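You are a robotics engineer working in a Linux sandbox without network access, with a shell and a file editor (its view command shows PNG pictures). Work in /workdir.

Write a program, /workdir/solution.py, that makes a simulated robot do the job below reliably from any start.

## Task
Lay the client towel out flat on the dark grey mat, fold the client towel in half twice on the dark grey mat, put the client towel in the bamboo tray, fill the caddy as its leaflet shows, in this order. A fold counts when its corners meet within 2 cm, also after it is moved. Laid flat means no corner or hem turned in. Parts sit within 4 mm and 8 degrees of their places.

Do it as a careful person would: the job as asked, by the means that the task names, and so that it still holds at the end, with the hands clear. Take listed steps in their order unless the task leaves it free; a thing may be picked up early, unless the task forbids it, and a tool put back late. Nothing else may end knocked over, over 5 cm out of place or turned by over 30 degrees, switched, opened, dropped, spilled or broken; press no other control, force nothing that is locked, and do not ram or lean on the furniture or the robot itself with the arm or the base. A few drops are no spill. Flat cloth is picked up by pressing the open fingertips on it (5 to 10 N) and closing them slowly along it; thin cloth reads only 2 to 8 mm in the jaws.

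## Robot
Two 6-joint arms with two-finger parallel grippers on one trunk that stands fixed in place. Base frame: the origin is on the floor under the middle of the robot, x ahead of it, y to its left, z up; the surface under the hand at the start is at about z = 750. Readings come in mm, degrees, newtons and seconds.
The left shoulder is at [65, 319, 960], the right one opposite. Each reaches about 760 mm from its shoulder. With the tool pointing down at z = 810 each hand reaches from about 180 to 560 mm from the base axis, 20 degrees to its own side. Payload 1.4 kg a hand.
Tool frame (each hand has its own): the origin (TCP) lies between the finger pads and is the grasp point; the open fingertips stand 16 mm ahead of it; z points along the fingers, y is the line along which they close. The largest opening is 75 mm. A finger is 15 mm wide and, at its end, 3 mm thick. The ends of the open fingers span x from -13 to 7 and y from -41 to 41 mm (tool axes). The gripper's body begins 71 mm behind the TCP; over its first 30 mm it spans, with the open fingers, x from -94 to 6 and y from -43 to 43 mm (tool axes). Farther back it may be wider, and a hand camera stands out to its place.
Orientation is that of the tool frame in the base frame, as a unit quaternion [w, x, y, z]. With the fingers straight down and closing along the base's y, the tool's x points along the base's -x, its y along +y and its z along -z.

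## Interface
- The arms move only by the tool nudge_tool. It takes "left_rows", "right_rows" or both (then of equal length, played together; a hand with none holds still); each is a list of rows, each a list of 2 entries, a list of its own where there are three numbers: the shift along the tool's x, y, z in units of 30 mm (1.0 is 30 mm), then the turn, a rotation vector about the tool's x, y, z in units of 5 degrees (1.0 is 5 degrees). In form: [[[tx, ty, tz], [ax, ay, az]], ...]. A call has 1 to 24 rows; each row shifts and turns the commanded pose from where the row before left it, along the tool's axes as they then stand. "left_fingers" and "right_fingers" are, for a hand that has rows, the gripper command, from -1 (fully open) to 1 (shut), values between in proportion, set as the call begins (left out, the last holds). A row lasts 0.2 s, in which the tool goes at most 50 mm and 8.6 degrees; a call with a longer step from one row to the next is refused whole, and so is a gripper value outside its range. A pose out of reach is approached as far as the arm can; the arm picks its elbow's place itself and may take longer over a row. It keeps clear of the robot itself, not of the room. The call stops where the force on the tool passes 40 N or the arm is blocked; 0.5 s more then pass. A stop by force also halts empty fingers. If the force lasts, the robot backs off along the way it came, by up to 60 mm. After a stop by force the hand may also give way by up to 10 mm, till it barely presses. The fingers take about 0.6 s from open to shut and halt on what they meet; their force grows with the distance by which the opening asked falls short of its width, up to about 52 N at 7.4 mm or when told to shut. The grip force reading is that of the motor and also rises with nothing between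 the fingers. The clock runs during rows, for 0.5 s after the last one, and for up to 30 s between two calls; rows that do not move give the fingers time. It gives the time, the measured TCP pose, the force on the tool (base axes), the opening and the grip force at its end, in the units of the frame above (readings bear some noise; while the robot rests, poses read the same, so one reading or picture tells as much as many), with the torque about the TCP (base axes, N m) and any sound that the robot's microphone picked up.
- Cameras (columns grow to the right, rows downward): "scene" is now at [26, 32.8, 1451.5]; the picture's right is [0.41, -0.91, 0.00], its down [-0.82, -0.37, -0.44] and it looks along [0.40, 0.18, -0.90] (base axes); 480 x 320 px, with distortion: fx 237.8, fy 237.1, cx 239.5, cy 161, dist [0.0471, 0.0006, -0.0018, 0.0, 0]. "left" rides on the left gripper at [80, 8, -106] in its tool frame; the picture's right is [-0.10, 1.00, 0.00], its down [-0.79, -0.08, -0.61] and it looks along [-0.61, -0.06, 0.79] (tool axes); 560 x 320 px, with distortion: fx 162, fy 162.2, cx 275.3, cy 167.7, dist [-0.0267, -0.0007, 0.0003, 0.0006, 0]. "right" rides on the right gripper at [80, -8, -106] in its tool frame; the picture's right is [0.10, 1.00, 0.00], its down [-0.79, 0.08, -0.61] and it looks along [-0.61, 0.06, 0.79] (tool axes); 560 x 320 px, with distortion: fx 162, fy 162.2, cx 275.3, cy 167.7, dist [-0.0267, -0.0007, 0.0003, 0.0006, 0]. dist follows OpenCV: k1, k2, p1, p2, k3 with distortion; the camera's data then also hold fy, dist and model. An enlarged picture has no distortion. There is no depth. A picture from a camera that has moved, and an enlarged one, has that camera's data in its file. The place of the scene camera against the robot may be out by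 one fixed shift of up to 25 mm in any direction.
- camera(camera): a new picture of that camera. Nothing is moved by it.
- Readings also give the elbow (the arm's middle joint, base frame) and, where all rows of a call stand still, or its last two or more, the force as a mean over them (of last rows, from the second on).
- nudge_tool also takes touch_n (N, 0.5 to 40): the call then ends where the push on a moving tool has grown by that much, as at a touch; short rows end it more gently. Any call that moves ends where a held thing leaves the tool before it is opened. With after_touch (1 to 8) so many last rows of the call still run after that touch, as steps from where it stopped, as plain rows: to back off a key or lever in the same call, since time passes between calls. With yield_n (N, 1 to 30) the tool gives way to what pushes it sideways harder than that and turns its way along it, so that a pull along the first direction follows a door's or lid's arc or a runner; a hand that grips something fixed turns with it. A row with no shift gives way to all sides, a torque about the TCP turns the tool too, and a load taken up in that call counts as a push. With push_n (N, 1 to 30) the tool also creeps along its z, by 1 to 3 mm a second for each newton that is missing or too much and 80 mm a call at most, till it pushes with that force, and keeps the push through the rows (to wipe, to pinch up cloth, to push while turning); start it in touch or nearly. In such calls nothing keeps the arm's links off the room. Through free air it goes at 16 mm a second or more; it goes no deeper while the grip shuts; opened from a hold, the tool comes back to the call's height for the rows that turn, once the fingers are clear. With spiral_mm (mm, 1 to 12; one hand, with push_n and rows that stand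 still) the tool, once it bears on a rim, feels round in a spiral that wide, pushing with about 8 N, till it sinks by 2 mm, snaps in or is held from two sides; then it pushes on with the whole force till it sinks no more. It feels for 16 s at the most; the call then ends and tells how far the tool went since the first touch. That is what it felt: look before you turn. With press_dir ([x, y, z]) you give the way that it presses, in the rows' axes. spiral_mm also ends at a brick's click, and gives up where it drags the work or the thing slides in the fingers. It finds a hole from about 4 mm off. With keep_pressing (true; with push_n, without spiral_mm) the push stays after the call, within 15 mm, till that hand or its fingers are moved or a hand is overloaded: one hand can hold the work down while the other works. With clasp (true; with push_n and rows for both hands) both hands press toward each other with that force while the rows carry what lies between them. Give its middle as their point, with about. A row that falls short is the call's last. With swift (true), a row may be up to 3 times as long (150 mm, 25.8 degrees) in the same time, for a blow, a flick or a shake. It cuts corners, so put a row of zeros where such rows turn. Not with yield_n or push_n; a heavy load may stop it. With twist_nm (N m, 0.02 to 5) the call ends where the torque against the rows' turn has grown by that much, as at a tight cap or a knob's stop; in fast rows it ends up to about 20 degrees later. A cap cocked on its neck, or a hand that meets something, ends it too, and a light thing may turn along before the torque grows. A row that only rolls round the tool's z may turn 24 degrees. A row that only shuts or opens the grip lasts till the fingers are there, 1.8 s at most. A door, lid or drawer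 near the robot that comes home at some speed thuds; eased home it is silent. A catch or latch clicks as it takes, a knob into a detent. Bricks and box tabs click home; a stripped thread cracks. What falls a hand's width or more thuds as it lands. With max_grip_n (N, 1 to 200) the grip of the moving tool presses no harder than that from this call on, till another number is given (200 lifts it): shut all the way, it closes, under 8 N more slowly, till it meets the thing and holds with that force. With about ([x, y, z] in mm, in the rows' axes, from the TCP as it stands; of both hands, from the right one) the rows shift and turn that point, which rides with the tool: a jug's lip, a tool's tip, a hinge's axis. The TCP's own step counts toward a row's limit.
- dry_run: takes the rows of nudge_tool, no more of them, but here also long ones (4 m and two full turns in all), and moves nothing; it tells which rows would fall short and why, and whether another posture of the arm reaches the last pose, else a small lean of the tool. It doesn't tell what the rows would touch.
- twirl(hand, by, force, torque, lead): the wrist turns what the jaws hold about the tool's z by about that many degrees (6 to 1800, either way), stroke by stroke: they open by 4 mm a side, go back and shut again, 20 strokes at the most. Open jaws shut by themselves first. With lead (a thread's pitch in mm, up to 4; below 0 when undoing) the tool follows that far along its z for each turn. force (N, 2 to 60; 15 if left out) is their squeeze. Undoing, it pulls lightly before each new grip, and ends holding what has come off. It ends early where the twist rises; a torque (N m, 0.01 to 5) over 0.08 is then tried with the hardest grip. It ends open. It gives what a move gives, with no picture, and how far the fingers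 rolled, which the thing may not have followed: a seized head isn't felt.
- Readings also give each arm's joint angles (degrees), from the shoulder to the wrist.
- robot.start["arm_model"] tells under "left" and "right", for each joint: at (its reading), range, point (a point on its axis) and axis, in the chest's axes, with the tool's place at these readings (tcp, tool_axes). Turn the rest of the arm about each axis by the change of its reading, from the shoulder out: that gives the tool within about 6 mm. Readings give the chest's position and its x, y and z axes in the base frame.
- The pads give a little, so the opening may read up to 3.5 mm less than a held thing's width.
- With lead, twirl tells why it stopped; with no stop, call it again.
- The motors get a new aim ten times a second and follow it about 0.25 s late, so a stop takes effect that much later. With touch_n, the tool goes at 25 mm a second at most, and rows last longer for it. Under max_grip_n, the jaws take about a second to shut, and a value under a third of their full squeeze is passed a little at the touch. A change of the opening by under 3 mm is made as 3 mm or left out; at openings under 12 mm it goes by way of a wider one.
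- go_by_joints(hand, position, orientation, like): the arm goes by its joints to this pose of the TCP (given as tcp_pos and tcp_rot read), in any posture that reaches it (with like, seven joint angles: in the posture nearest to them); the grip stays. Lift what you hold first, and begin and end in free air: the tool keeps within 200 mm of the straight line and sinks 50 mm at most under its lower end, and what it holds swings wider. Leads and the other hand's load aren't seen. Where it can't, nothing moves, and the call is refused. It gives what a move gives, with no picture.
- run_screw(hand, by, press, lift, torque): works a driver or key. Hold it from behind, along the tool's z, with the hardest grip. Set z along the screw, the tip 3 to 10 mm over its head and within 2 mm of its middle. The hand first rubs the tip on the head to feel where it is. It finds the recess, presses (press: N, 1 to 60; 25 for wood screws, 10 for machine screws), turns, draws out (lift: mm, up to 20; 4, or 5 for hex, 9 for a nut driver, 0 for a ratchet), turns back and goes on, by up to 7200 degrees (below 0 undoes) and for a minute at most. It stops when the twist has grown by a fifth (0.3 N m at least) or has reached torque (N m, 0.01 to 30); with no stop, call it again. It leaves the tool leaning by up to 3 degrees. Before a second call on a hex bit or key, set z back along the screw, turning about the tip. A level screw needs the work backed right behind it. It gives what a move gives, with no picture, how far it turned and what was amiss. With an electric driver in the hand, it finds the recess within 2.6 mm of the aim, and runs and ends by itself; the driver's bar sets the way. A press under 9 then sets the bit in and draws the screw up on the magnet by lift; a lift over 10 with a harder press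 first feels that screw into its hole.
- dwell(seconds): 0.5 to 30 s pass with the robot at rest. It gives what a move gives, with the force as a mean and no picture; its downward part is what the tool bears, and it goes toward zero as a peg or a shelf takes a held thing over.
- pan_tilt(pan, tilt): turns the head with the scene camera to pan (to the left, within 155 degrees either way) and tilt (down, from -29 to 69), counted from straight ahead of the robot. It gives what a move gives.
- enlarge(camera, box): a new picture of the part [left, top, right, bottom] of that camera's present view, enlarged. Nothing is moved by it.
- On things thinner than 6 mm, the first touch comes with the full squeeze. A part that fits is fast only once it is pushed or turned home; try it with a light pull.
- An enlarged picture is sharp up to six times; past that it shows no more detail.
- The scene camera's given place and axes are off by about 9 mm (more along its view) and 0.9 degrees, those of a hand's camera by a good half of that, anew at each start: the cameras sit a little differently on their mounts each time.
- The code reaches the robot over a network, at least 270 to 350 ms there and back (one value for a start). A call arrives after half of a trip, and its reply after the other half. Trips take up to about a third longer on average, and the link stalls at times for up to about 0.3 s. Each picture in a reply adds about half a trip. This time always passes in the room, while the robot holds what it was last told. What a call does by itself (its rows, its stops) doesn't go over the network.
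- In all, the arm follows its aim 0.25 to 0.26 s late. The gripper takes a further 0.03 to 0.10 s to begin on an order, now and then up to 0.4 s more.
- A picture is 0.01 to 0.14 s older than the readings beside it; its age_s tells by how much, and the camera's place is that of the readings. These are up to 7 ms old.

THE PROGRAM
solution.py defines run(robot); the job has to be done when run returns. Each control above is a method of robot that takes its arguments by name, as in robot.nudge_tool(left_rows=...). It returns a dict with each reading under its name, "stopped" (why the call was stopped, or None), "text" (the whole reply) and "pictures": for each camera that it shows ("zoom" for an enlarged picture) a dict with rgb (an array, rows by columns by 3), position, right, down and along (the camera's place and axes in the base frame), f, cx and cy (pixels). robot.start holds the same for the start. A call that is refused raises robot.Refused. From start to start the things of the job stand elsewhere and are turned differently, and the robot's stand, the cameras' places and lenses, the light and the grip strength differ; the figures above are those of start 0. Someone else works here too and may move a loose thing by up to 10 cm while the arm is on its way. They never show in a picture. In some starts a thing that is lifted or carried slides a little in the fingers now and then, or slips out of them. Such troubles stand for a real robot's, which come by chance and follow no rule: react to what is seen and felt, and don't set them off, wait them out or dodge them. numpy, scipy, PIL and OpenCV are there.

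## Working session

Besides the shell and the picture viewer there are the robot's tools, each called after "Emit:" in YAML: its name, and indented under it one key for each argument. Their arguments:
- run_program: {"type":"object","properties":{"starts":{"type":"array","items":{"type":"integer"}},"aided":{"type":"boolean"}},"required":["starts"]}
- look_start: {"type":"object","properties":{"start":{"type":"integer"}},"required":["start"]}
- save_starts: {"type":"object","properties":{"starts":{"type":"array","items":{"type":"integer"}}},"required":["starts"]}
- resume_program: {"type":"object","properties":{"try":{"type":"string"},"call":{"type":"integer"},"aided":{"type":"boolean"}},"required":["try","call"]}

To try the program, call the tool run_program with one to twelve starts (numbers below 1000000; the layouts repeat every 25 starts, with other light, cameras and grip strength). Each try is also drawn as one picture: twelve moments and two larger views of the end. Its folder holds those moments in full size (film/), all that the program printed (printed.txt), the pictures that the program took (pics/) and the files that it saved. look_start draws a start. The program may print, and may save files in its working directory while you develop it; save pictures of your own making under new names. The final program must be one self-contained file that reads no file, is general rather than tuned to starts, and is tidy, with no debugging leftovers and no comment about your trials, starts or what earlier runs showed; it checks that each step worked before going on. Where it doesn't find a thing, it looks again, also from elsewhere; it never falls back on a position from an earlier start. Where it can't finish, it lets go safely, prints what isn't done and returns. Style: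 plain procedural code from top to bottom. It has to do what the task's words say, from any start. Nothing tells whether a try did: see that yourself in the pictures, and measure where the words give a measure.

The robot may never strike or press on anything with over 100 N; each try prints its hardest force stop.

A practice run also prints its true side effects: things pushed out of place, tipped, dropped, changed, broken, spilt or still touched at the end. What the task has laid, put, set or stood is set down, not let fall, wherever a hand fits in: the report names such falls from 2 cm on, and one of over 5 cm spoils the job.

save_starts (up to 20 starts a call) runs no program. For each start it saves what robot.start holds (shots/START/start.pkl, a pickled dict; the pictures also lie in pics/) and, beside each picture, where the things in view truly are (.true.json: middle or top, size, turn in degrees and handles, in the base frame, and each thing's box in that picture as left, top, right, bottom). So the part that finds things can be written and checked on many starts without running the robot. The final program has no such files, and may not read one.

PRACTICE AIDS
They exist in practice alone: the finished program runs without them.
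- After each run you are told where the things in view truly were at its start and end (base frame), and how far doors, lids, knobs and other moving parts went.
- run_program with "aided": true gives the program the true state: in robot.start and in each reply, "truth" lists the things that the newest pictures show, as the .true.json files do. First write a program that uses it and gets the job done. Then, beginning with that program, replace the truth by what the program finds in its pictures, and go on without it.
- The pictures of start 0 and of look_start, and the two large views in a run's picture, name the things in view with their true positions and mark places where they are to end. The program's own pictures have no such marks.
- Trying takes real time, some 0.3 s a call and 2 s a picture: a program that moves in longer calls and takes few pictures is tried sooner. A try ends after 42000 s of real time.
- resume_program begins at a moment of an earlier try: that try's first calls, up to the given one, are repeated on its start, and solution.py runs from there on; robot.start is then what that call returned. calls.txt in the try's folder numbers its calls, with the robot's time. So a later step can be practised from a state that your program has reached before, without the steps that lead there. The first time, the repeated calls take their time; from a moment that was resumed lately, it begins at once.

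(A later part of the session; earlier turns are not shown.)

```bash
cd /workdir && cat src/p7_parts.py src/p9_main.py
```

```text
# ---------------------------------------------------------------- handling the caddy's parts

GRIP_HEIGHTS = {"bottle": (58, 29), "tube": (64, 46), "brush": (62, 26)}  # near the top, and near the middle
UPRIGHT_SLANTS = [20, 25, 15, 30, 10, 35, 40, 0, 45, 50]
RAISING_SLANTS = [-45, 55, -50, 50, -40, 60]
LYING_SLANTS = [90, -90, 100, -100, 80, -80, 110, -110, 70, -70, 120, -120, 60, -60, 130, -130]
PAD = 7.0  # how far ahead of the TCP a part's axis is held


def grip_width(name, height):
    """The opening with which the fingers come down round a part."""
    heights, radii = PROFILES[PARTS[name][0]]
    return 2 * np.interp(np.arange(height - 12, height + 20), heights, radii).max() + 16


def grip_pose(T, height, slant, spin):
    """The tool on a part at the pose T: slant is the angle from the part's axis, spin the side from which it comes."""
    return T @ leaning_pose(UP * height, spin, slant * direction(spin), PAD)


def best_grip(name, T, height, slant):
    """The cost and the spin of the best grip of one kind on a part at the pose T; the cost is infinite if there is none."""
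    points, solids = gripper_points(grip_width(name, height)), obstacles([name])
    middle = apply(T, UP * height)
    error = expected_error("left", leaning_pose(middle, outward("left", middle), 30 * direction(outward("left", middle))))[0]
    options = [(np.inf, 0)]
    for spin in range(0, 360, 10):
        G = grip_pose(T, height, slant, spin)
        hand = apply(G, points)
        if hand[:, 2].min() < TABLE_Z or hand[points[:, 2] < -60, 2].min() < BOARD_Z + 6:
            continue
        room = min(solve_arm("left", offset(shifted(G, lift * UP), -error))[1] for lift in (-5, 45))
        if room > 5 and length(hand[:, :2] - [60, 300]).min() > 90:
            gap = clearance(hand, solids)
            if gap > 1.5:
                twist = abs(wrap(yaw_and_lean("left", G)[0] - outward("left", middle)))
                options.append((80 / min(room, 40) + 60 / min(gap, 15) + twist / 60 + 30 * abs(G[2, 1]), spin))
    return min(options)


def plan_transfer(name, goals, height, slants):
    """A grip that serves both where a part is and at the first possible goal, with the tool's pose at either end."""
    picks = {slant: best_grip(name, S["parts"][name], height, slant) for slant in slants}
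    picks = {slant: pick for slant, pick in picks.items() if pick[0] < np.inf}
    for goal in goals if picks else []:
        places = {slant: best_grip(name, goal, height, slant) for slant in picks}
        slant = min(picks, key=lambda slant: picks[slant][0] + places[slant][0] + 0.3 * slants.index(slant))
        if places[slant][0] < np.inf:
            return {"height": height, "slant": slant, "goal": goal, "take": grip_pose(S["parts"][name], height, slant, picks[slant][1]),
                    "put": grip_pose(goal, height, slant, places[slant][1])}
    return None


def free_spots(name, least_y):
    """Level places left of a line where there is room for a part, the roomiest and handiest first."""
    spots = grid((215, least_y), (500, S["mat"][1] + 520), 15)
    gaps = clearance(at_height(spots, TABLE_Z + 15)[:, None], obstacles([name, "board"]))
    from_edge = beyond_edge("board", BOARD_SIZE, spots)
    costs = abs(length(spots - [60, 300]) - 350) / 6 + abs(spots[:, 1] - S["mat"][1] - 60) / 20 - np.minimum(gaps, 110)
    chosen = []
    for k in np.argsort(costs):
        if len(chosen) < 6 and gaps[k] > 30 and abs(from_edge[k]) > 25 and all(length(spots[k] - spot) > 40 for spot in chosen):
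            chosen.append(spots[k])
    return chosen


def lying_goals(name, spots):
    """Poses in which a part can be laid down so that it can then be stood up."""
    for spot in spots:
        for yaw in outward("left", spot) + np.array([-105, 105, -90, 90, -135, 135, 180, -60, 60]):
            T = resting_pose(name, spot, 90, yaw)
            if clearance(part_points(name, T), obstacles([name])) > 10 and any(
                    best_grip(name, T, GRIP_HEIGHTS[PARTS[name][0]][1], slant)[0] < 30 for slant in RAISING_SLANTS):
                yield T


def plan_step(name, goals):
    """The next transfer that brings a part nearer to standing at one of the goals: stand it up, or turn it so that it can be."""
    top, middle = GRIP_HEIGHTS[PARTS[name][0]]
    spots = free_spots(name, S["mat"][1] - 100)
    standing = [resting_pose(name, spot) for spot in spots]
    if S["parts"][name][2, 2] > 0.95:
        return plan_transfer(name, goals, top, UPRIGHT_SLANTS) or plan_transfer(name, standing, top, UPRIGHT_SLANTS)
    return (plan_transfer(name, [goal for goal in goals if goal[2, 3] < HOLE_Z] + standing, middle, RAISING_SLANTS)
            or plan_transfer(name, lying_goals(name, spots), middle, LYING_SLANTS))


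def measure_held(name, view):
    """Find where a part really sits in the fingers, from a picture of the left hand's camera."""
    if opening("left") < 8:
        raise Failed("the %s has slipped out of the fingers" % name)
    view = zoom(view, [part_points(name, shifted(hand_pose("left") @ S["held"], -slide * UP), 10) for slide in (0, 20)])
    view["image"], tool, held = view["bare"], to_world("left", view["reading"]), S["held"]
    scale = pixels_per_mm(view, apply(tool @ held, UP * 20))

    def setting(change):
        pads = pose(UP * PAD)
        return view["pose"], {name: tool @ offset(pads, change) @ np.linalg.inv(pads) @ held}

    def oddness(change):
        return length(change[..., :3]) / 150 + np.minimum(abs(change[..., 4]) / 50, 0.1)

    def refined(change):
        reaches = [max(3, round(mm * scale)) for mm in (3, 2, 1.2, 0.8)]
        change = change + fit_edges([view], lambda more: setting(change + more), np.diag([1.5, 1.5, 1.5, 1, 1, 1]) ** 2, reaches)[0]
        T = setting(change)[1][name]
        return match_part(view, sharp, name, T, np.zeros((1, 3)))[0] - oddness(change), T

    rough, sharp = (part_cues(view, name, slack * scale, shaded=True) for slack in (1.2, 0.6))
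    tries, shifts = [], np.insert(grid((-6, -4), (7, 5), 2), 1, 0, 1)
    for slide in range(0, 25, 8):
        for swing in range(-36, 37, 3):
            change = np.r_[-slide * tool[2, :3] * [1, 0, 1], 0, swing, 0]
            changes = change + np.c_[shifts, 0 * shifts]
            scores = match_part(view, rough, name, setting(change)[1][name], shifts @ tool[:3, :3].T) - oddness(changes)
            tries.append((scores.max(), changes[np.argmax(scores)]))
    tries.sort(key=lambda match: -match[0])
    score, T = best_of([refined(change) for _, change in [(0, np.zeros(6))] + tries[:4]])
    note("   held", difference(held, np.linalg.inv(tool) @ T), "w", opening("left")); tp("   held", name, T, score); save_part("held", view, name, T)  # dev
    if score > 0.35:
        S["held"] = np.linalg.inv(tool) @ T


def sight_caddy(view, least):
    """Correct the caddy's place by a picture of the left hand. Gives what takes the world's places to the hand's."""
    view = zoom(view, box_around("caddy", 8))
    covariance = np.diag([0, 0, 0, 0, 0, 0, 3.0, 3, 2]) ** 2
    covariance[:6, :6] = expected_error("left", view["reading"])[1]
    tool = to_world("left", view["reading"])

    def setting(change):
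        return offset(tool, change) @ S["mount"]["left"], {"caddy": S["caddy"] + change[6:]}

    change, _, counts = fit_edges([view], setting, covariance, (14, 9, 6, 4, 3))
    note("   caddy", change, counts)  # dev
    if counts["caddy"] < least:
        raise Failed("the caddy is not where it was")
    S["caddy"] = S["caddy"] + change[6:]
    save("caddy", dict(view, pose=setting(change)[0]), apply(frame_of("caddy", S["caddy"]), RIMS["caddy"][0][::3]))  # dev
    return tool @ np.linalg.inv(offset(tool, change))


def aligned(G, goal):
    """The tool pose nearest to G that puts the held part on its goal."""
    axis = (G @ S["held"])[:3, 2]
    R = turn(unit(np.cross(axis, goal[:3, 2])) * np.degrees(np.arccos(min(1, axis @ goal[:3, 2])))) @ G[:3, :3]
    return pose(goal[:3, 3] - R @ S["held"][:3, 3], R)


def take_part(name, plan):
    """Close the fingers on a part and lift it. Its pose in the tool's frame is kept as "held"."""
    G, height = plan["take"], plan["height"]
    move({"left": [raised("left", G, 865), shifted(G, 40 * UP)]}, width=grip_width(name, height))
    come_down("left", shifted(G, 28 * UP), UP * PAD, 2.5)
    if move({"left": G}, step=5, soft=True, touch_n=12) and length(difference(G, hand_pose("left"))[:3]) > 6:
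        raise Failed("the fingers met something on their way to the " + name)
    shift(["left"], 0, hold=6, width=0, max_grip_n=20 if name == "hand cream" else 40)
    note("grip", name, yaw_and_lean("left", G), difference(G, hand_pose("left")), "w", opening("left"))  # dev
    if not -8 < opening("left") - (grip_width(name, height) - 16) < 4:
        raise Failed("the fingers did not get hold of the " + name)
    S["held"] = np.linalg.inv(hand_pose("left")) @ S["parts"].pop(name)
    S["held"][1, 3] -= apply(S["held"], UP * height)[1]
    shift(["left"], 45 * UP, step=10)


def lower_into_hole(P, feel):
    """Lower the held part, if asked feeling round for the hole when it meets the rim. Returns whether the tool got down to P."""
    for height in (13, 8, -1.5):
        shift(["left"], min(0, P[2, 3] + height - S["goal"]["left"][2, 3]) * UP, step=2.5)
        miss = (hand_pose("left") @ S["held"] - P @ S["held"])[:3, 3]
        note("   lowered", height, miss, S["reply"]["left_ft_force"], true_miss())  # dev
        if miss[2] > max(height, 2) + 3.5 and feel:
            shift(["left"], 0, hold=3, push_n=6, spiral_mm=6, press_dir=(-hand_pose("left")[2, :3]).tolist())
            return lower_into_hole(P, False)
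        if miss[2] > max(height, 2) + 3.5 or length(miss[:2]) > 15:
            return False
    return True


def release_part(name, T):
    shift(["left"], 0, hold=2, width=opening("left") + 16)
    S["parts"][name], S["held"] = T, None
    shift(["left"], 45 * UP, step=10)


def set_down(name, goal, G):
    travel("left", drawn_back(G, 915), z=CARRY_Z)
    view = look("left")
    locate_hand(view)
    measure_held(name, view)
    P = aligned(G, goal)
    move({"left": [raised("left", P, 915), shifted(P, 25 * UP)]})
    come_down("left", shifted(P, 7 * UP), S["held"][:3, 3], 4)
    move({"left": shifted(P, -3 * UP)}, step=2.5)
    release_part(name, goal)


def put_aside(name, height):
    """Set the held part down at a free spot, standing or lying as its seat in the fingers allows."""
    slant, spots = heading(-S["held"][[2, 0], 2]), free_spots(name, S["mat"][1] - 100)
    for goal in chain([resting_pose(name, spot) for spot in spots], lying_goals(name, spots)):
        cost, spin = best_grip(name, goal, height, slant)
        if cost < np.inf:
            return set_down(name, goal, grip_pose(goal, height, slant, spin))


def set_in_hole(name, G):
    move({"left": raised("left", S["goal"]["left"], CARRY_Z)})
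    for nudge, feel in ((0, False), (0, False), (-2.5, False), (2.5, False), (0, True)):
        travel("left", drawn_back(G, 920), z=920)
        view = look("left")
        locate_hand(view)
        measure_held(name, view)
        P = aligned(G, sight_caddy(view, 30) @ hole_pose(name))
        move({"left": [raised("left", P, 920), shifted(P, 45 * UP)]}, step=20)
        come_down("left", shifted(P, 30 * UP), S["held"][:3, 3], 3)
        view = look("left")
        measure_held(name, view)
        P = shifted(aligned(G, sight_caddy(view, 10) @ hole_pose(name)), nudge * unit(at_height(P[:3, 0], 0)))
        come_down("left", shifted(P, 21.5 * UP), S["held"][:3, 3], 1)
        if lower_into_hole(P, feel):
            release_part(name, hole_pose(name))
            if not sits_in_hole(zoom(look("left"), part_points(name, hole_pose(name), 15)), name):
                raise Failed("the %s does not stand in its hole" % name)
            return
    raise Failed("the %s did not go into its hole" % name)


def advance_part(name, goals):
    """Look at a part from near by and make one transfer with it. Returns whether it has reached one of the goals."""
    DEV["part"] = name  # dev
    plan, middle = plan_step(name, goals), middle_of(name)
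    out = outward("left", middle)
    travel("left", drawn_back(plan["take"] if plan else leaning_pose(middle, out, 25 * direction(out)), 895), width=75)
    T = sight_part(name, S["parts"][name])
    if T is None:
        raise Failed("the %s is not where it was" % name)
    S["parts"][name], earlier = T, plan
    plan = plan_step(name, goals)
    if plan is None:
        raise Failed("there is no room to grip the " + name)
    note("plan", name, plan["height"], plan["slant"], yaw_and_lean("left", plan["take"]), plan["goal"][:3, 3], plan["goal"][:3, 2], yaw_and_lean("left", plan["put"]))  # dev
    if earlier is None or length(difference(earlier["take"], plan["take"])) > 25:
        travel("left", drawn_back(plan["take"], 895))
        locate_hand(look("left"))
    take_part(name, plan)
    try:
        if plan["goal"][2, 3] == HOLE_Z:
            set_in_hole(name, plan["put"])
        else:
            set_down(name, plan["goal"], plan["put"])
    except Failed:
        if S["held"] is not None and opening("left") > 8:
            put_aside(name, plan["height"])
        raise
    return any(plan["goal"] is goal for goal in goals)


def back_off(trouble):
    """After a mishap: open the hands where they are and raise them."""
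    print("Looking again, because", trouble)
    note("TROUBLE", trouble)  # dev
    S["held"] = None
    for hand in SIDE:
        if S["goal"][hand][2, 3] < TRAVEL_Z or opening(hand) < 35:
            with suppress(Failed):
                shift([hand], 0, hold=2, width=min(75, opening(hand) + 16))
            with suppress(Failed):
                move({hand: raised(hand, S["goal"][hand], TRAVEL_Z)}, step=15)


def fill_caddy():
    mishaps = dict.fromkeys(PARTS, 0)
    for _ in range(14):
        find_parts()
        if len(S["placed"]) == len(PARTS):
            return
        for name in sorted(set(S["parts"]) - S["placed"], key=lambda name: (mishaps[name] // 2, list(PARTS).index(name))):
            try:
                if not any(advance_part(name, [hole_pose(name)]) for _ in range(5)):
                    raise Failed("the %s could not be brought to the caddy" % name)
                result(name)  # dev
            except Failed as trouble:
                mishaps[name] += 1
                back_off(trouble)
                break
    raise Failed("not in the caddy: " + ", ".join(name for name in PARTS if name not in S["placed"]))


def clear_mat():
    """Stand the parts that are on the mat, where the towel would sweep over them, out of its way."""
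    for _ in range(5):
        find_parts()
        S["heap"] = towel_outline(look("scene"), TABLE_Z + 20)
        names = [name for name in S["parts"] if middle_of(name)[1] < S["mat"][1] + (235 if S["parts"][name][2, 2] > 0.95 else 265)]
        if not names:
            break
        try:
            for name in names:
                for _ in range(4):
                    if advance_part(name, [resting_pose(name, spot) for spot in free_spots(name, S["mat"][1] + 310)]):
                        break
        except Failed as trouble:
            back_off(trouble)
    S["heap"] = None

# ---------------------------------------------------------------- the job

def begin(robot):
    S.clear()
    S.update(robot=robot, reply=robot.start, white={}, scene_fix=np.eye(4), error_fit={}, parts={}, placed=set(), held=None, heap=None)
    for key in ("sightings", "given_mount", "mount", "aim", "goal", "trim", "adrift"):
        S[key] = {}
    for hand in SIDE:
        S["aim"][hand] = S["goal"][hand] = read_pose(hand)
        S["mount"][hand] = S["given_mount"][hand] = np.linalg.inv(read_pose(hand)) @ given_pose(robot.start["pictures"][hand])
        S["sightings"][hand], S["trim"][hand], S["adrift"][hand] = [], np.zeros(6), True


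def get_bearings():
    survey_table()
    y = S["mat"][1]
    calibrate_hand("left", [(300, y + 50, 920, 0, 0), (380, y + 300, 930, 35, 0), (480, y, 900, 0, 15),
                            (380, y + 80, 900, -70, 0), (380, y - 80, 900, 60, 0)])
    park()
    calibrate_hand("right", [(330, -400, 930, 0, 0), (300, -20, 920, 20, 0), (280, 110, 900, 20, 10), (330, 130, 900, 90, 25)])
    S["stand"] = np.mean([expected_error(hand, tool_pose([280, 200 * side, 800], 0))[0][0] for hand, side in SIDE.items()])
    park()


def run(robot):
    begin(robot)
    undone = ["the towel is not folded in the tray", "the caddy is not filled"]
    try:
        get_bearings()
        clear_mat()
        checkpoint("clear")  # dev
        sight_tray()
        tray_home = S["tray"]
        try:
            fold_towel_into_tray()
            undone.pop(0)
        finally:
            slide_tray(tray_home, 15)
        gaps("home"); checkpoint("home")  # dev
        fill_caddy()
        print("The job is done.")
        gaps("end"); note("DONE")  # dev
    except Failed as trouble:
        back_off(trouble)
        print("Giving up:", " and ".join(undone) + ".")
    with suppress(Failed):
        park()
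```

```bash
cd /workdir && cat src/p1_core.py src/p2_vision.py
```

```text
"""Spread and fold the client towel, lay it in the tray, then fill the manicure caddy.

Lengths are in mm, angles in degrees, poses are 4 x 4 matrices. The "world" frame is the base frame as fixed by
the mat in the scene camera. The arms' readings differ from it; that difference is learnt from the hand cameras.
"""
from contextlib import suppress
from itertools import chain, combinations

import cv2
import numpy as np
from scipy.ndimage import gaussian_filter, gaussian_filter1d, maximum_filter1d, minimum_filter1d
from scipy.optimize import least_squares
from scipy.spatial.transform import Rotation

TABLE_Z = 750.0
BOARD_Z = 758.0
TRAY_Z = 763.5  # where its rounded rim shows as an edge
TRAY_FLOOR_Z = 754.0
CADDY_Z = 782.0
HOLE_Z = 764.0
TRAVEL_Z = 900.0
CARRY_Z = 935.0
MAT_SIZE = (390, 470)
TRAY_SIZE = (270, 220)
BOARD_SIZE = (320, 200)
CADDY_SIZE = (184, 98)
HOLE_RADIUS = 15.4
HOLES = np.array([[-69, 24], [-23, 24], [23, 24], [69, 24], [-50, -24], [0, -24], [50, -24]], float)

SIDE = {"left": 1, "right": -1}
JOINT_RANGE = np.array([[-148, 173], [-88, 118], [2, 175], [-88, 88], [2, 178], [-118, 118]], float)
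UPPER_ARM, FOREARM, WRIST_LINK = 264.0, 252.3, 74.1
FINGER = ((16, -8, 3), (-15, -30, 9), (-42, -52, 18), (-71, -94, 30))  # along the tool: z, rear edge x, thickness
GRIPPER_BODY = np.array([[x, y, z] for x, z, half in ((-94, -71, 45), (6, -71, 45), (-120, -155, 40), (103, -101, 19)) for y in (-half, half)])
UP = np.array([0.0, 0.0, 1.0])

S = {}  # all that is known about the robot and the room


class Failed(Exception):
    """A step could not be done."""


# ---------------------------------------------------------------- geometry

def unit(v):
    v = np.asarray(v, float)
    return v / (np.linalg.norm(v, axis=-1, keepdims=True) + 1e-12)


def length(v):
    return np.linalg.norm(v, axis=-1)


def heading(v):
    return np.degrees(np.arctan2(v[1], v[0]))


def direction(angle):
    return np.array([np.cos(np.radians(angle)), np.sin(np.radians(angle))])


def wrap(angle):
    return (angle + 180) % 360 - 180


def at_height(xy, z):
    xy = np.asarray(xy, float)[..., :2]
    return np.concatenate([xy, np.full(xy.shape[:-1] + (1,), float(z))], -1)


def turn(vector):
    return cv2.Rodrigues(np.radians(np.asarray(vector, float)))[0]


def turn_vector(R):
    return Rotation.from_matrix(R).as_rotvec(degrees=True)


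def pose(position, R=None):
    T = np.eye(4)
    T[:3, 3] = position
    if R is not None:
        T[:3, :3] = R
    return T


def flat_pose(place, z):
    return pose([place[0], place[1], z], turn([0, 0, place[2]]))


def tool_pose(position, yaw, pitch=0.0, roll=0.0):
    """Fingers down and the camera facing along yaw; pitch swings the fingertips forward."""
    return pose(position, turn([0, 0, yaw]) @ np.diag([-1.0, 1, -1]) @ turn([0, -pitch, 0]) @ turn([roll, 0, 0]))


def apply(T, points):
    return np.asarray(points, float) @ T[:3, :3].T + T[:3, 3]


def shifted(T, by):
    return pose(T[:3, 3] + by, T[:3, :3])


def offset(T, change):
    """T shifted by change[:3] and turned about its own origin by change[3:], both in the base's axes."""
    return pose(T[:3, 3] + change[:3], turn(change[3:6]) @ T[:3, :3])


def difference(A, B):
    """The change that takes A to B."""
    return np.r_[B[:3, 3] - A[:3, 3], turn_vector(B[:3, :3] @ A[:3, :3].T)]


# ---------------------------------------------------------------- the arms and the errors of their readings

def solve_arm(hand, T):
    """Joint angles for a tool pose, the room left to their limits (negative: out of reach) and the links' frames."""
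    side, R = SIDE[hand], T[:3, :3]
    foot = np.array([60.0, 300 * side, 960])
    wrist = T[:3, 3] - R @ [44.3, 0, 166.3]
    out = unit((wrist - foot) * [1, 1, 0])
    across = np.array([-out[1], out[0], 0])
    link = unit(R[:, 2] - across * (R[:, 2] @ across))
    link_angle = np.arctan2(link @ out, link[2]) % (2 * np.pi)
    level = out * link[2] - UP * (link @ out)
    shoulder, knuckle = foot + 20 * out, wrist - WRIST_LINK * link
    span = length(knuckle - shoulder)
    bend = np.arccos(np.clip((span ** 2 - UPPER_ARM ** 2 - FOREARM ** 2) / (2 * UPPER_ARM * FOREARM), -1, 1))
    lean = (np.arctan2((knuckle - shoulder) @ out, (knuckle - shoulder)[2])
            - np.arctan2(FOREARM * np.sin(bend), UPPER_ARM + FOREARM * np.cos(bend)))
    swing = np.arccos(np.clip(-side * R[:, 2] @ across, -1, 1))
    spin = side * np.arctan2(level @ R[:, 1], level @ R[:, 0])
    joints = np.degrees([-side * np.arctan2(out[1], out[0]), lean, bend, link_angle - lean - bend, swing, spin])
    joints += [0, 0, 13.76, -13.76, 0, 0]
    room = min((joints - JOINT_RANGE[:, 0]).min(), (JOINT_RANGE[:, 1] - joints).min(), UPPER_ARM + FOREARM - 2.5 - span)
    elbow = shoulder + UPPER_ARM * (out * np.sin(lean) + UP * np.cos(lean))
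    frames = [(foot, np.array([[1.0, 0, 0], [0, 0, -1], [0, 1, 0]]))]
    for origin, angle in ((shoulder, 0), (elbow, lean), (knuckle, lean + bend)):
        frames.append((origin, np.c_[out, across, UP] @ turn([0, np.degrees(angle), 0])))
    frames += [(wrist, np.c_[link, level, across]), (wrist, R[:, [1, 2, 0]])]
    return joints, room, frames


def error_terms(hand, T):
    """How a typical flaw of each link would displace the tool at the read pose T (each joint turns about y)."""
    joints, _, frames = solve_arm(hand, T)
    blocks = []
    for (origin, R), shift, tilt, zero in zip(frames, (20, 3, 3, 3, 2, 2), (1, .5, .5, .5, .5, .8), (2, 1.5, 1.5, 3, 2, 2)):
        axes = R * [tilt, zero, tilt]
        lever = np.radians(np.cross(axes.T, T[:3, 3] - origin).T)
        blocks.append(np.block([[R * shift, lever], [np.zeros((3, 3)), axes]]))
    return joints, np.hstack(blocks)


def error_covariance(a, b):
    nearness = np.exp(-0.5 * np.sum(((a[0] - b[0]) / [30, 30, 40, 40, 40, 90]) ** 2))
    play = np.array([.6, .6, .4, .12, .12, .15]) * (a is b)
    return a[1] @ b[1].T + np.diag(nearness * np.array([2, 2, 2, .25, .25, .25]) ** 2 + play ** 2)


def learn_error(hand, T, weights, values):
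    """Add a sighting: at the read pose T, weights @ error = values, with noise of unit size."""
    seen = S["sightings"][hand]
    seen.append((error_terms(hand, T), weights, values))
    K = np.block([[wa @ error_covariance(a, b) @ wb.T for b, wb, _ in seen] for a, wa, _ in seen])
    S["error_fit"][hand] = np.linalg.inv(K + np.eye(len(K))), np.concatenate([v for _, _, v in seen])


def expected_error(hand, T):
    """Mean and covariance of the change from the read pose T to the pose in the world."""
    here, seen = error_terms(hand, T), S["sightings"][hand]
    if not seen:
        return np.zeros(6), error_covariance(here, here)
    inverse, values = S["error_fit"][hand]
    k = np.hstack([error_covariance(here, there) @ weights.T for there, weights, _ in seen])
    gain = k @ inverse
    return gain @ values, error_covariance(here, here) - gain @ k.T


def to_world(hand, T):
    return offset(T, expected_error(hand, T)[0])


def to_reading(hand, T):
    guess = offset(T, -expected_error(hand, T)[0])
    return offset(T, -expected_error(hand, guess)[0])


def read_pose(hand):
    w, x, y, z = S["reply"][hand + "_tcp_rot"]
    return pose(S["reply"][hand + "_tcp_pos"], Rotation.from_quat([x, y, z, w]).as_matrix())


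def hand_pose(hand):
    return to_world(hand, read_pose(hand))


def opening(hand):
    return S["reply"][hand + "_width"]


# ---------------------------------------------------------------- pictures

def given_pose(picture):
    U, _, V = np.linalg.svd(np.c_[picture["right"], picture["down"], picture["along"]])
    return pose(picture["position"], U @ V)


def prepare(camera, picture):
    """Add the camera's pose in the world and the colours relative to the table top to a picture."""
    view = dict(picture, camera=camera)
    if camera == "scene":
        view["pose"] = S["scene_fix"] @ given_pose(picture)
    else:
        view["reading"] = given_pose(picture) @ np.linalg.inv(S["given_mount"][camera])
        view["pose"] = to_world(camera, view["reading"]) @ S["mount"][camera]
    view["image"] = cv2.GaussianBlur(picture["rgb"].astype(np.float32), (0, 0), 0.8)
    if camera not in S["white"]:
        x, y = np.meshgrid(np.arange(250, 750, 8), np.arange(-350, 350, 8))
        colours = sample(view["image"], project(view, at_height(np.c_[x.ravel(), y.ravel()], TABLE_Z)))
        colours = colours[colours.min(1) > 0.7 * colours.max(1)]
        level = colours.sum(1) / np.percentile(colours.sum(1), 93)
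        S["white"][camera] = np.median(colours[level > 0.75], 0)
        if S["white"][camera].max() > 240:  # overexposed: go by the mat
            S["white"][camera] = np.median(colours[(level > 0.35) & (level < 0.75)], 0) / [.505, .53, .568]
    view["image"] /= S["white"][camera]
    view["bare"] = view["image"].copy()
    if camera != "scene":
        view["image"][gripper_mask(view)] = np.nan
    return view


def gripper_mask(view):
    """The pixels of a hand's picture that its own gripper covers."""
    half = opening(view["camera"]) / 2
    parts = [[[x, y, z] for x, z in ((10, -69), (10, -110), (-94, -69), (-94, -170)) for y in (-46, 46)]]
    for sign in (1, -1):
        parts += [[[x, sign * (half + y), z] for z, back, thick in FINGER[k:k + 2] for x in (7.5, back) for y in (-1.5, thick + 1.5)]
                  for k in range(len(FINGER) - 1)]
    mask = np.zeros(view["rgb"].shape[:2], np.uint8)
    for part in parts:
        cv2.fillConvexPoly(mask, cv2.convexHull(project(view, part, S["mount"][view["camera"]]).astype(np.int32)), 1)
    return cv2.dilate(mask, np.ones((3, 3), np.uint8)) > 0


def project(view, points, camera_pose=None):
    T = view["pose"] if camera_pose is None else camera_pose
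    local = (np.asarray(points, float) - T[:3, 3]) @ T[:3, :3]
    flat = local[..., :2] / np.maximum(local[..., 2:], 1.0)
    if view.get("dist") is not None:
        k1, k2, p1, p2 = view["dist"][:4]
        x, y = np.clip(flat[..., 0], -3, 3), np.clip(flat[..., 1], -3, 3)
        r2 = np.minimum(x * x + y * y, 7.0)
        skew = np.stack([2 * p1 * x * y + p2 * (r2 + 2 * x * x), p1 * (r2 + 2 * y * y) + 2 * p2 * x * y], -1)
        flat = flat * (1 + k1 * r2 + k2 * r2 * r2)[..., None] + skew
    return flat * [view["f"], view.get("fy", view["f"])] + [view["cx"], view["cy"]]


def rays(view, pixels):
    """Directions through pixels, in the camera's own axes."""
    K = np.array([[view["f"], 0, view["cx"]], [0, view.get("fy", view["f"]), view["cy"]], [0, 0, 1]])
    dist = np.zeros(5) if view.get("dist") is None else np.asarray(view["dist"], float)
    flat = cv2.undistortPoints(np.asarray(pixels, float).reshape(-1, 1, 2), K, dist)
    return at_height(flat.reshape(np.shape(pixels)), 1)


def on_plane(view, pixels, z):
    eye, ways = view["pose"][:3, 3], rays(view, pixels) @ view["pose"][:3, :3].T
    return eye + ways * (z - eye[2]) / ways[..., 2:]


def sample(image, pixels):
    """The image's values at the pixels; NaN outside of it."""
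    grid = np.clip(pixels, -9999, 9999).astype(np.float32).reshape(len(pixels), -1, 2)
    values = cv2.remap(np.asarray(image, np.float32), grid, None, cv2.INTER_LINEAR, borderValue=(np.nan,) * 4)
    return values.reshape(np.shape(pixels)[:-1] + np.shape(image)[2:])


def hue_saturation_value(colours):
    flat = np.nan_to_num(np.asarray(colours, np.float32)).reshape(-1, 1, 3)
    return np.moveaxis(cv2.cvtColor(flat, cv2.COLOR_RGB2HSV).reshape(np.shape(colours)), -1, 0)


def has_colour(colours, name):
    hue, spread, saturations, values = COLOURS[name]
    h, s, v = hue_saturation_value(colours)
    return (abs(wrap(h - hue)) <= spread) & (s >= saturations[0]) & (s <= saturations[1]) & (v > values[0]) & (v < values[1])


def shows(view, colours, name):
    """Like has_colour, but allows for the caddy's top being burnt out in a bright picture."""
    burnt = (name == "caddy") & (np.nan_to_num(colours[..., 0]) * S["white"][view["camera"]][0] > 247)
    return has_colour(colours, name) | burnt


COLOURS = {  # hue, its spread, range of saturation, range of brightness
    "mat": (0, 180, (0, .3), (.22, .72)),
    "table": (0, 180, (0, .13), (.68, 9)),
    "caddy": (335, 28, (.1, .42), (.85, 9)),
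    "pink": (340, 35, (.08, .55), (.15, 9)),
    "tray": (33, 16, (.3, .9), (.25, 9)),
    "towel": (168, 22, (.22, 1), (.1, 9)),
    "board": (48, 30, (.05, .25), (.65, 9)),
    "white": (0, 180, (0, .15), (.55, 9)),
    "grey": (0, 180, (0, .2), (.18, 9)),
    "red": (355, 14, (.5, 1), (.15, 9)),
    "black": (0, 180, (0, .45), (0, .33)),
    "blue": (215, 16, (.35, 1), (.15, 9)),
    "amber": (38, 13, (.48, 1), (.2, 9)),
    "copper": (18, 14, (.25, .7), (.2, 9)),
    "purple": (283, 24, (.22, .75), (.15, 9)),
}


def biggest_patch(mask):
    count, labels, stats, _ = cv2.connectedComponentsWithStats(mask.astype(np.uint8))
    return labels == 1 + np.argmax(stats[1:, cv2.CC_STAT_AREA]) if count > 1 else labels > 0


def rectangle_rim(size, spacing, inset):
    """Points along the sides of a rectangle, with their outward normals."""
    points, normals = [], []
    for axis in (0, 1):
        for sign in (1, -1):
            for t in np.arange(inset - size[1 - axis] / 2, size[1 - axis] / 2 - inset + 1e-6, spacing):
                normals.append(sign * np.eye(3)[axis])
                points.append(normals[-1] * size[axis] / 2 + t * np.eye(3)[1 - axis])
    return np.array(points), np.array(normals)


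def rim_of(name):
    """The edges of a flat thing in its own frame, with outward normals, and the height at which they lie."""
    if name == "mat":
        return rectangle_rim(MAT_SIZE, 7, 10) + (TABLE_Z,)
    if name == "tray":
        return rectangle_rim(TRAY_SIZE, 7, 15) + (TRAY_Z,)
    if name == "board":
        return rectangle_rim(BOARD_SIZE, 7, 5) + (BOARD_Z,)
    points, normals = rectangle_rim(CADDY_SIZE, 6, 5)
    ring = at_height(direction(np.arange(0, 360, 15)).T, 0)
    holes = at_height(HOLES, 0)[:, None] + HOLE_RADIUS * ring
    return np.vstack([points, *holes]), np.vstack([normals] + [-ring] * len(HOLES)), CADDY_Z


RIMS = {name: rim_of(name) for name in ("mat", "tray", "caddy", "board")}


def search_flat(view, name, yaws, cell, band):
    """Search the table for a flat thing by its outline. Gives (x, y, yaw) and the share of the outline that fits."""
    points, normals, z = RIMS[name]
    xs, ys = np.arange(150, 680, cell), np.arange(-560, 900, cell)
    ground = at_height(np.stack(np.meshgrid(xs, ys, indexing="ij"), -1), z)
    mask = shows(view, sample(view["image"], project(view, ground)), name).astype(np.float32)
    mask = cv2.GaussianBlur(mask, (0, 0), 0.5 * band / cell)
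    half = int((length(points).max() + band) / cell) + 2
    best = (None, -1.0)
    for yaw in yaws:
        kernel = np.zeros((2 * half + 1, 2 * half + 1), np.float32)
        for sign in (1, -1):
            cells = np.round((points - sign * band * normals) @ turn([0, 0, yaw]).T / cell).astype(int) + half
            np.add.at(kernel, (cells[:, 0], cells[:, 1]), sign / len(points))
        score = cv2.filter2D(mask, -1, kernel, borderType=cv2.BORDER_REPLICATE)
        i, j = np.unravel_index(np.argmax(score), score.shape)
        if score[i, j] > best[1]:
            best = np.array([xs[i], ys[j], yaw], float), score[i, j]
    return best


def frame_of(name, place):
    """A flat thing's place is (x, y, yaw), a part's place is its pose."""
    return flat_pose(place, RIMS[name][2]) if name in RIMS else place


def find_edges(view, camera_pose, name, place, reach):
    """Look across a thing's expected edges for the real ones: points in its own frame, their pixels and normals."""
    T = frame_of(name, place)
    eye = apply(np.linalg.inv(T), camera_pose[:3, 3])
    points, normals = RIMS[name][:2] if name in RIMS else silhouette(name, eye)
    tangents = np.cross(UP if name in RIMS else unit(eye - points), normals)
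    pixels, ahead, outside = (project(view, apply(T, p), camera_pose) for p in (points, points + tangents, points + normals))
    across = unit((ahead - pixels)[:, ::-1] * [1, -1])
    across *= np.sign(np.sum(across * (outside - pixels), 1))[:, None]
    steps = np.arange(-reach - 3, reach + 3.1, 0.5)
    colours = sample(view["image"], pixels[:, None] + across[:, None] * steps[:, None])
    inner, outer = colours[:, :-12], colours[:, 12:]
    fits = np.isfinite((inner + outer)[..., 0])
    if name in RIMS:
        fits &= shows(view, inner, name)
    elif name not in ("base coat", "top coat"):
        fits &= ~has_colour(outer, PARTS[name][2])
    if name == "mat":
        fits &= has_colour(outer, "table")
        if view["camera"] != "scene":  # the side next to the board is too easily mixed up with the board's edge
            fits &= (normals @ T[:3, :3].T @ unit(at_height(S["caddy"] - place, 0)) < 0.7)[:, None]
    wall_shows = (np.sum(normals * (eye - points), 1) > 0)[:, None]
    if name in ("tray", "board"):
        fits &= ~wall_shows & ~has_colour(outer, name)
    if name == "caddy":
        fits &= ~wall_shows | has_colour(outer, "pink")
    slope = np.nan_to_num(length(colours[:, 7:-5] - colours[:, 5:-7]))
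    rows, peak = np.arange(len(points)), np.clip(np.argmax(slope * fits, 1), 2, slope.shape[1] - 3)
    before, top, after = slope[rows, peak - 2], slope[rows, peak], slope[rows, peak + 2]
    found = fits[rows, peak] & (top > (0.015 if name in ("base coat", "board") else 0.05)) & (top >= before) & (top >= after)
    along = steps[6:-6][peak] + 0.5 * (before - after) / np.minimum(before - 2 * top + after, -1e-6)
    return points[found], (pixels + across * along[:, None])[found], across[found]


def fit_edges(views, setting, covariance, reaches):
    """Find the change that lays things' edges on those in pictures taken from one place.

    setting(change) gives the camera's pose and the things' places. Returns the change, the linear equations
    that the pictures set for it (weights, values) and the number of edge points that fit, for each thing."""
    spread = np.linalg.cholesky(covariance)
    state = np.zeros(len(spread))

    def misfits(state, edges):
        camera_pose, places = setting(spread @ state)
        return [np.sum((project(view, apply(frame_of(name, places[name]), points), camera_pose) - pixels) * across, 1)
                for view, name, (points, pixels, across) in edges]

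    for reach in reaches:
        camera_pose, places = setting(spread @ state)
        edges = [(view, name, find_edges(view, camera_pose, name, places[name], reach)) for view in views for name in places]
        for tolerance in np.array([.6, .4, .25, .15]) * reach:
            errors = np.concatenate(misfits(state, edges))
            slopes = np.array([np.concatenate(misfits(state + step, edges)) - errors
                               for step in np.eye(len(state)) * 1e-3]).T * 1e3
            trust = 1 / (1 + (errors / tolerance) ** 2) / max(1.5, 0.5 * reach)
            weights, values = slopes * trust[:, None], (slopes @ state - errors) * trust
            state = np.linalg.solve(weights.T @ weights + np.eye(len(state)), weights.T @ values)
    counts = dict.fromkeys(places, 0)
    for (_, name, _), errors in zip(edges, misfits(state, edges)):
        counts[name] += int(np.sum(abs(errors) < 0.8))
    Q, R = np.linalg.qr(weights)
    return spread @ state, (R @ np.linalg.inv(spread), Q.T @ values), counts


def match_regions(view, mean, covariance):
    """Roughly find the arm's error: the table's regions must fall on pixels of their own colour."""
    hand, spread = view["camera"], np.linalg.cholesky(covariance)
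    masks = {name: shows(view, view["image"], name) for name in S["regions"]}
    known = np.any(list(masks.values()), 0)
    gaps = {name: cv2.distanceTransform((known & ~mask).astype(np.uint8), cv2.DIST_L2, 5) for name, mask in masks.items()}

    def misfit(state):
        camera_pose = offset(view["reading"], mean + spread @ state) @ S["mount"][hand]
        return np.concatenate([state] + [np.nan_to_num(sample(gaps[name], project(view, points, camera_pose)))
                                         for name, points in S["regions"].items()])

    state = np.zeros(6)
    for tolerance in np.geomspace(25, 2, 30):
        errors = misfit(state)
        slopes = np.array([np.clip(misfit(state + step) - misfit(state - step), -4, 4) for step in np.eye(6) * 0.05]).T * 10
        trust = 1 / (1 + (errors / tolerance) ** 2)
        state -= np.linalg.lstsq(slopes * trust[:, None], errors * trust, rcond=None)[0]
    return spread @ state


def fit_hand(view):
    """Fit the arm's error to the flat things in a hand's picture: the number of edge points that fit, the error, its equations."""
    hand, reading = view["camera"], view["reading"]
    mean, covariance = expected_error(hand, reading)
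    places, fits = {name: S[name] for name in RIMS if name in S["regions"]}, []
    starts = [(mean, (7, 5, 4, 3))]
    if np.trace(covariance[:3, :3]) > 200:
        rough = mean + match_regions(view, mean, covariance)
        starts += [(rough, (7, 5, 4, 3)), (rough, (14, 11, 8, 6, 4, 3))]
    for start, reaches in starts:
        change, (weights, values), counts = fit_edges(
            [view], lambda change: (offset(reading, start + change) @ S["mount"][hand], places), 4 * covariance, reaches)
        surprise = (start + change - mean) @ np.linalg.solve(covariance, start + change - mean)
        fits.append((sum(counts.values()) * (surprise < 40), start + change, (weights, values + weights @ start)))
    note("locate", hand, mean, best_of(fits)[1] - mean, [int(fit[0]) for fit in fits], int(surprise))  # dev
    return best_of(fits)


def locate_hand(view):
    """Fix the pose of a hand's picture, and learn the arm's error from it. Gives the number of edge points that fit."""
    count, error, equations = fit_hand(view)
    if count >= 30:
        learn_error(view["camera"], view["reading"], *equations)
        view["pose"] = offset(view["reading"], error) @ S["mount"][view["camera"]]
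    return count


def best_of(matches):
    return max(matches, key=lambda match: match[0], default=(0.0, None))


def fit_scene_camera(views):
    """Correct the scene camera's pose by the known shapes of the mat, the caddy and the tray."""
    def setting(change):
        return offset(views[0]["pose"], change), {"mat": S["mat"], "caddy": S["caddy"] + change[6:9], "tray": S["tray"] + change[9:]}

    doubts = np.diag([20, 20, 20, 1, 1, 1.5, 10, 10, 3, 10, 10, 3])
    change, _, counts = fit_edges(views, setting, doubts ** 2, (12, 9, 6, 4, 3, 3))
    note("scene", change, counts)  # dev
    if counts["mat"] < 50 or counts["caddy"] < 100 or counts["tray"] < 25:
        return False
    camera_pose, places = setting(change)
    S.update(places, scene_fix=camera_pose @ np.linalg.inv(given_pose(views[0])))
    for view in views:
        view["pose"] = camera_pose
    return True


def map_regions(view):
    """Keep points of the mat, the bare table, the tray and the caddy, as the scene camera sees them."""
    S["regions"] = {}
    for name, around, size, z, spacing in (("mat", "mat", MAT_SIZE, TABLE_Z, 16), ("tray", "tray", TRAY_SIZE, TRAY_Z, 12),
                                           ("table", "mat", np.add(MAT_SIZE, 56), TABLE_Z, 8),
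                                           ("caddy", "caddy", CADDY_SIZE, CADDY_Z, 6)):
        x, y = np.meshgrid(*(np.linspace(3 - side / 2, side / 2 - 3, int(side / spacing)) for side in size))
        points = apply(flat_pose(S[around], z), at_height(np.c_[x.ravel(), y.ravel()], 0))
        S["regions"][name] = points[shows(view, sample(view["image"], project(view, points)), name)]


def fit_camera_mount(view, width):
    """Find how a hand's camera sits off its given place from the two fingertips in its picture."""
    hand = view["camera"]
    mount = S["given_mount"][hand]
    tips = np.array([[5.0, sign * (width / 2 + 1.6), 15.0] for sign in (-1, 1)])
    expected = project(view, tips, mount)
    sideways = unit(expected[1] - expected[0])
    grey = cv2.GaussianBlur(view["bare"].max(2), (0, 0), 1.0)
    found = []
    for tip, pixel in zip(tips, expected):
        seeds = project(view, [tip + [-3, y + 5 * np.sign(tip[1]), -35] for y in range(-15, 16, 3)], mount)
        seeds = np.clip(seeds, 8, np.array(grey.shape[::-1]) - 9).astype(int)
        shade, u, v = min((grey[v - 8:v + 9, u - 8:u + 9].mean(), u, v) for u, v in seeds)
        dark = (grey < 0.5 * shade + 0.24).astype(np.uint8)
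        _, labels = cv2.connectedComponents(cv2.morphologyEx(dark, cv2.MORPH_OPEN, np.ones((3, 3), np.uint8)))
        finger = np.argwhere((labels == labels[v, u]) & (labels > 0))[:, ::-1]
        finger = finger[length(finger - pixel) < 0.2 * view["f"]]
        if len(finger) < 50:
            return None
        depth = finger @ [-sideways[1], sideways[0]]
        found.append(finger[depth < depth.min() + 0.014 * view["f"]].mean(0))

    def misfit(change):
        return np.r_[(project(view, tips, offset(mount, change)) - found).ravel(), change / [8, 8, 8, .4, .4, .4]]

    fit = least_squares(misfit, np.zeros(6))
    note("mount", hand, width, fit.x, round(fit.cost, 1))  # dev
    return fit.x if fit.cost < 4 else None
```

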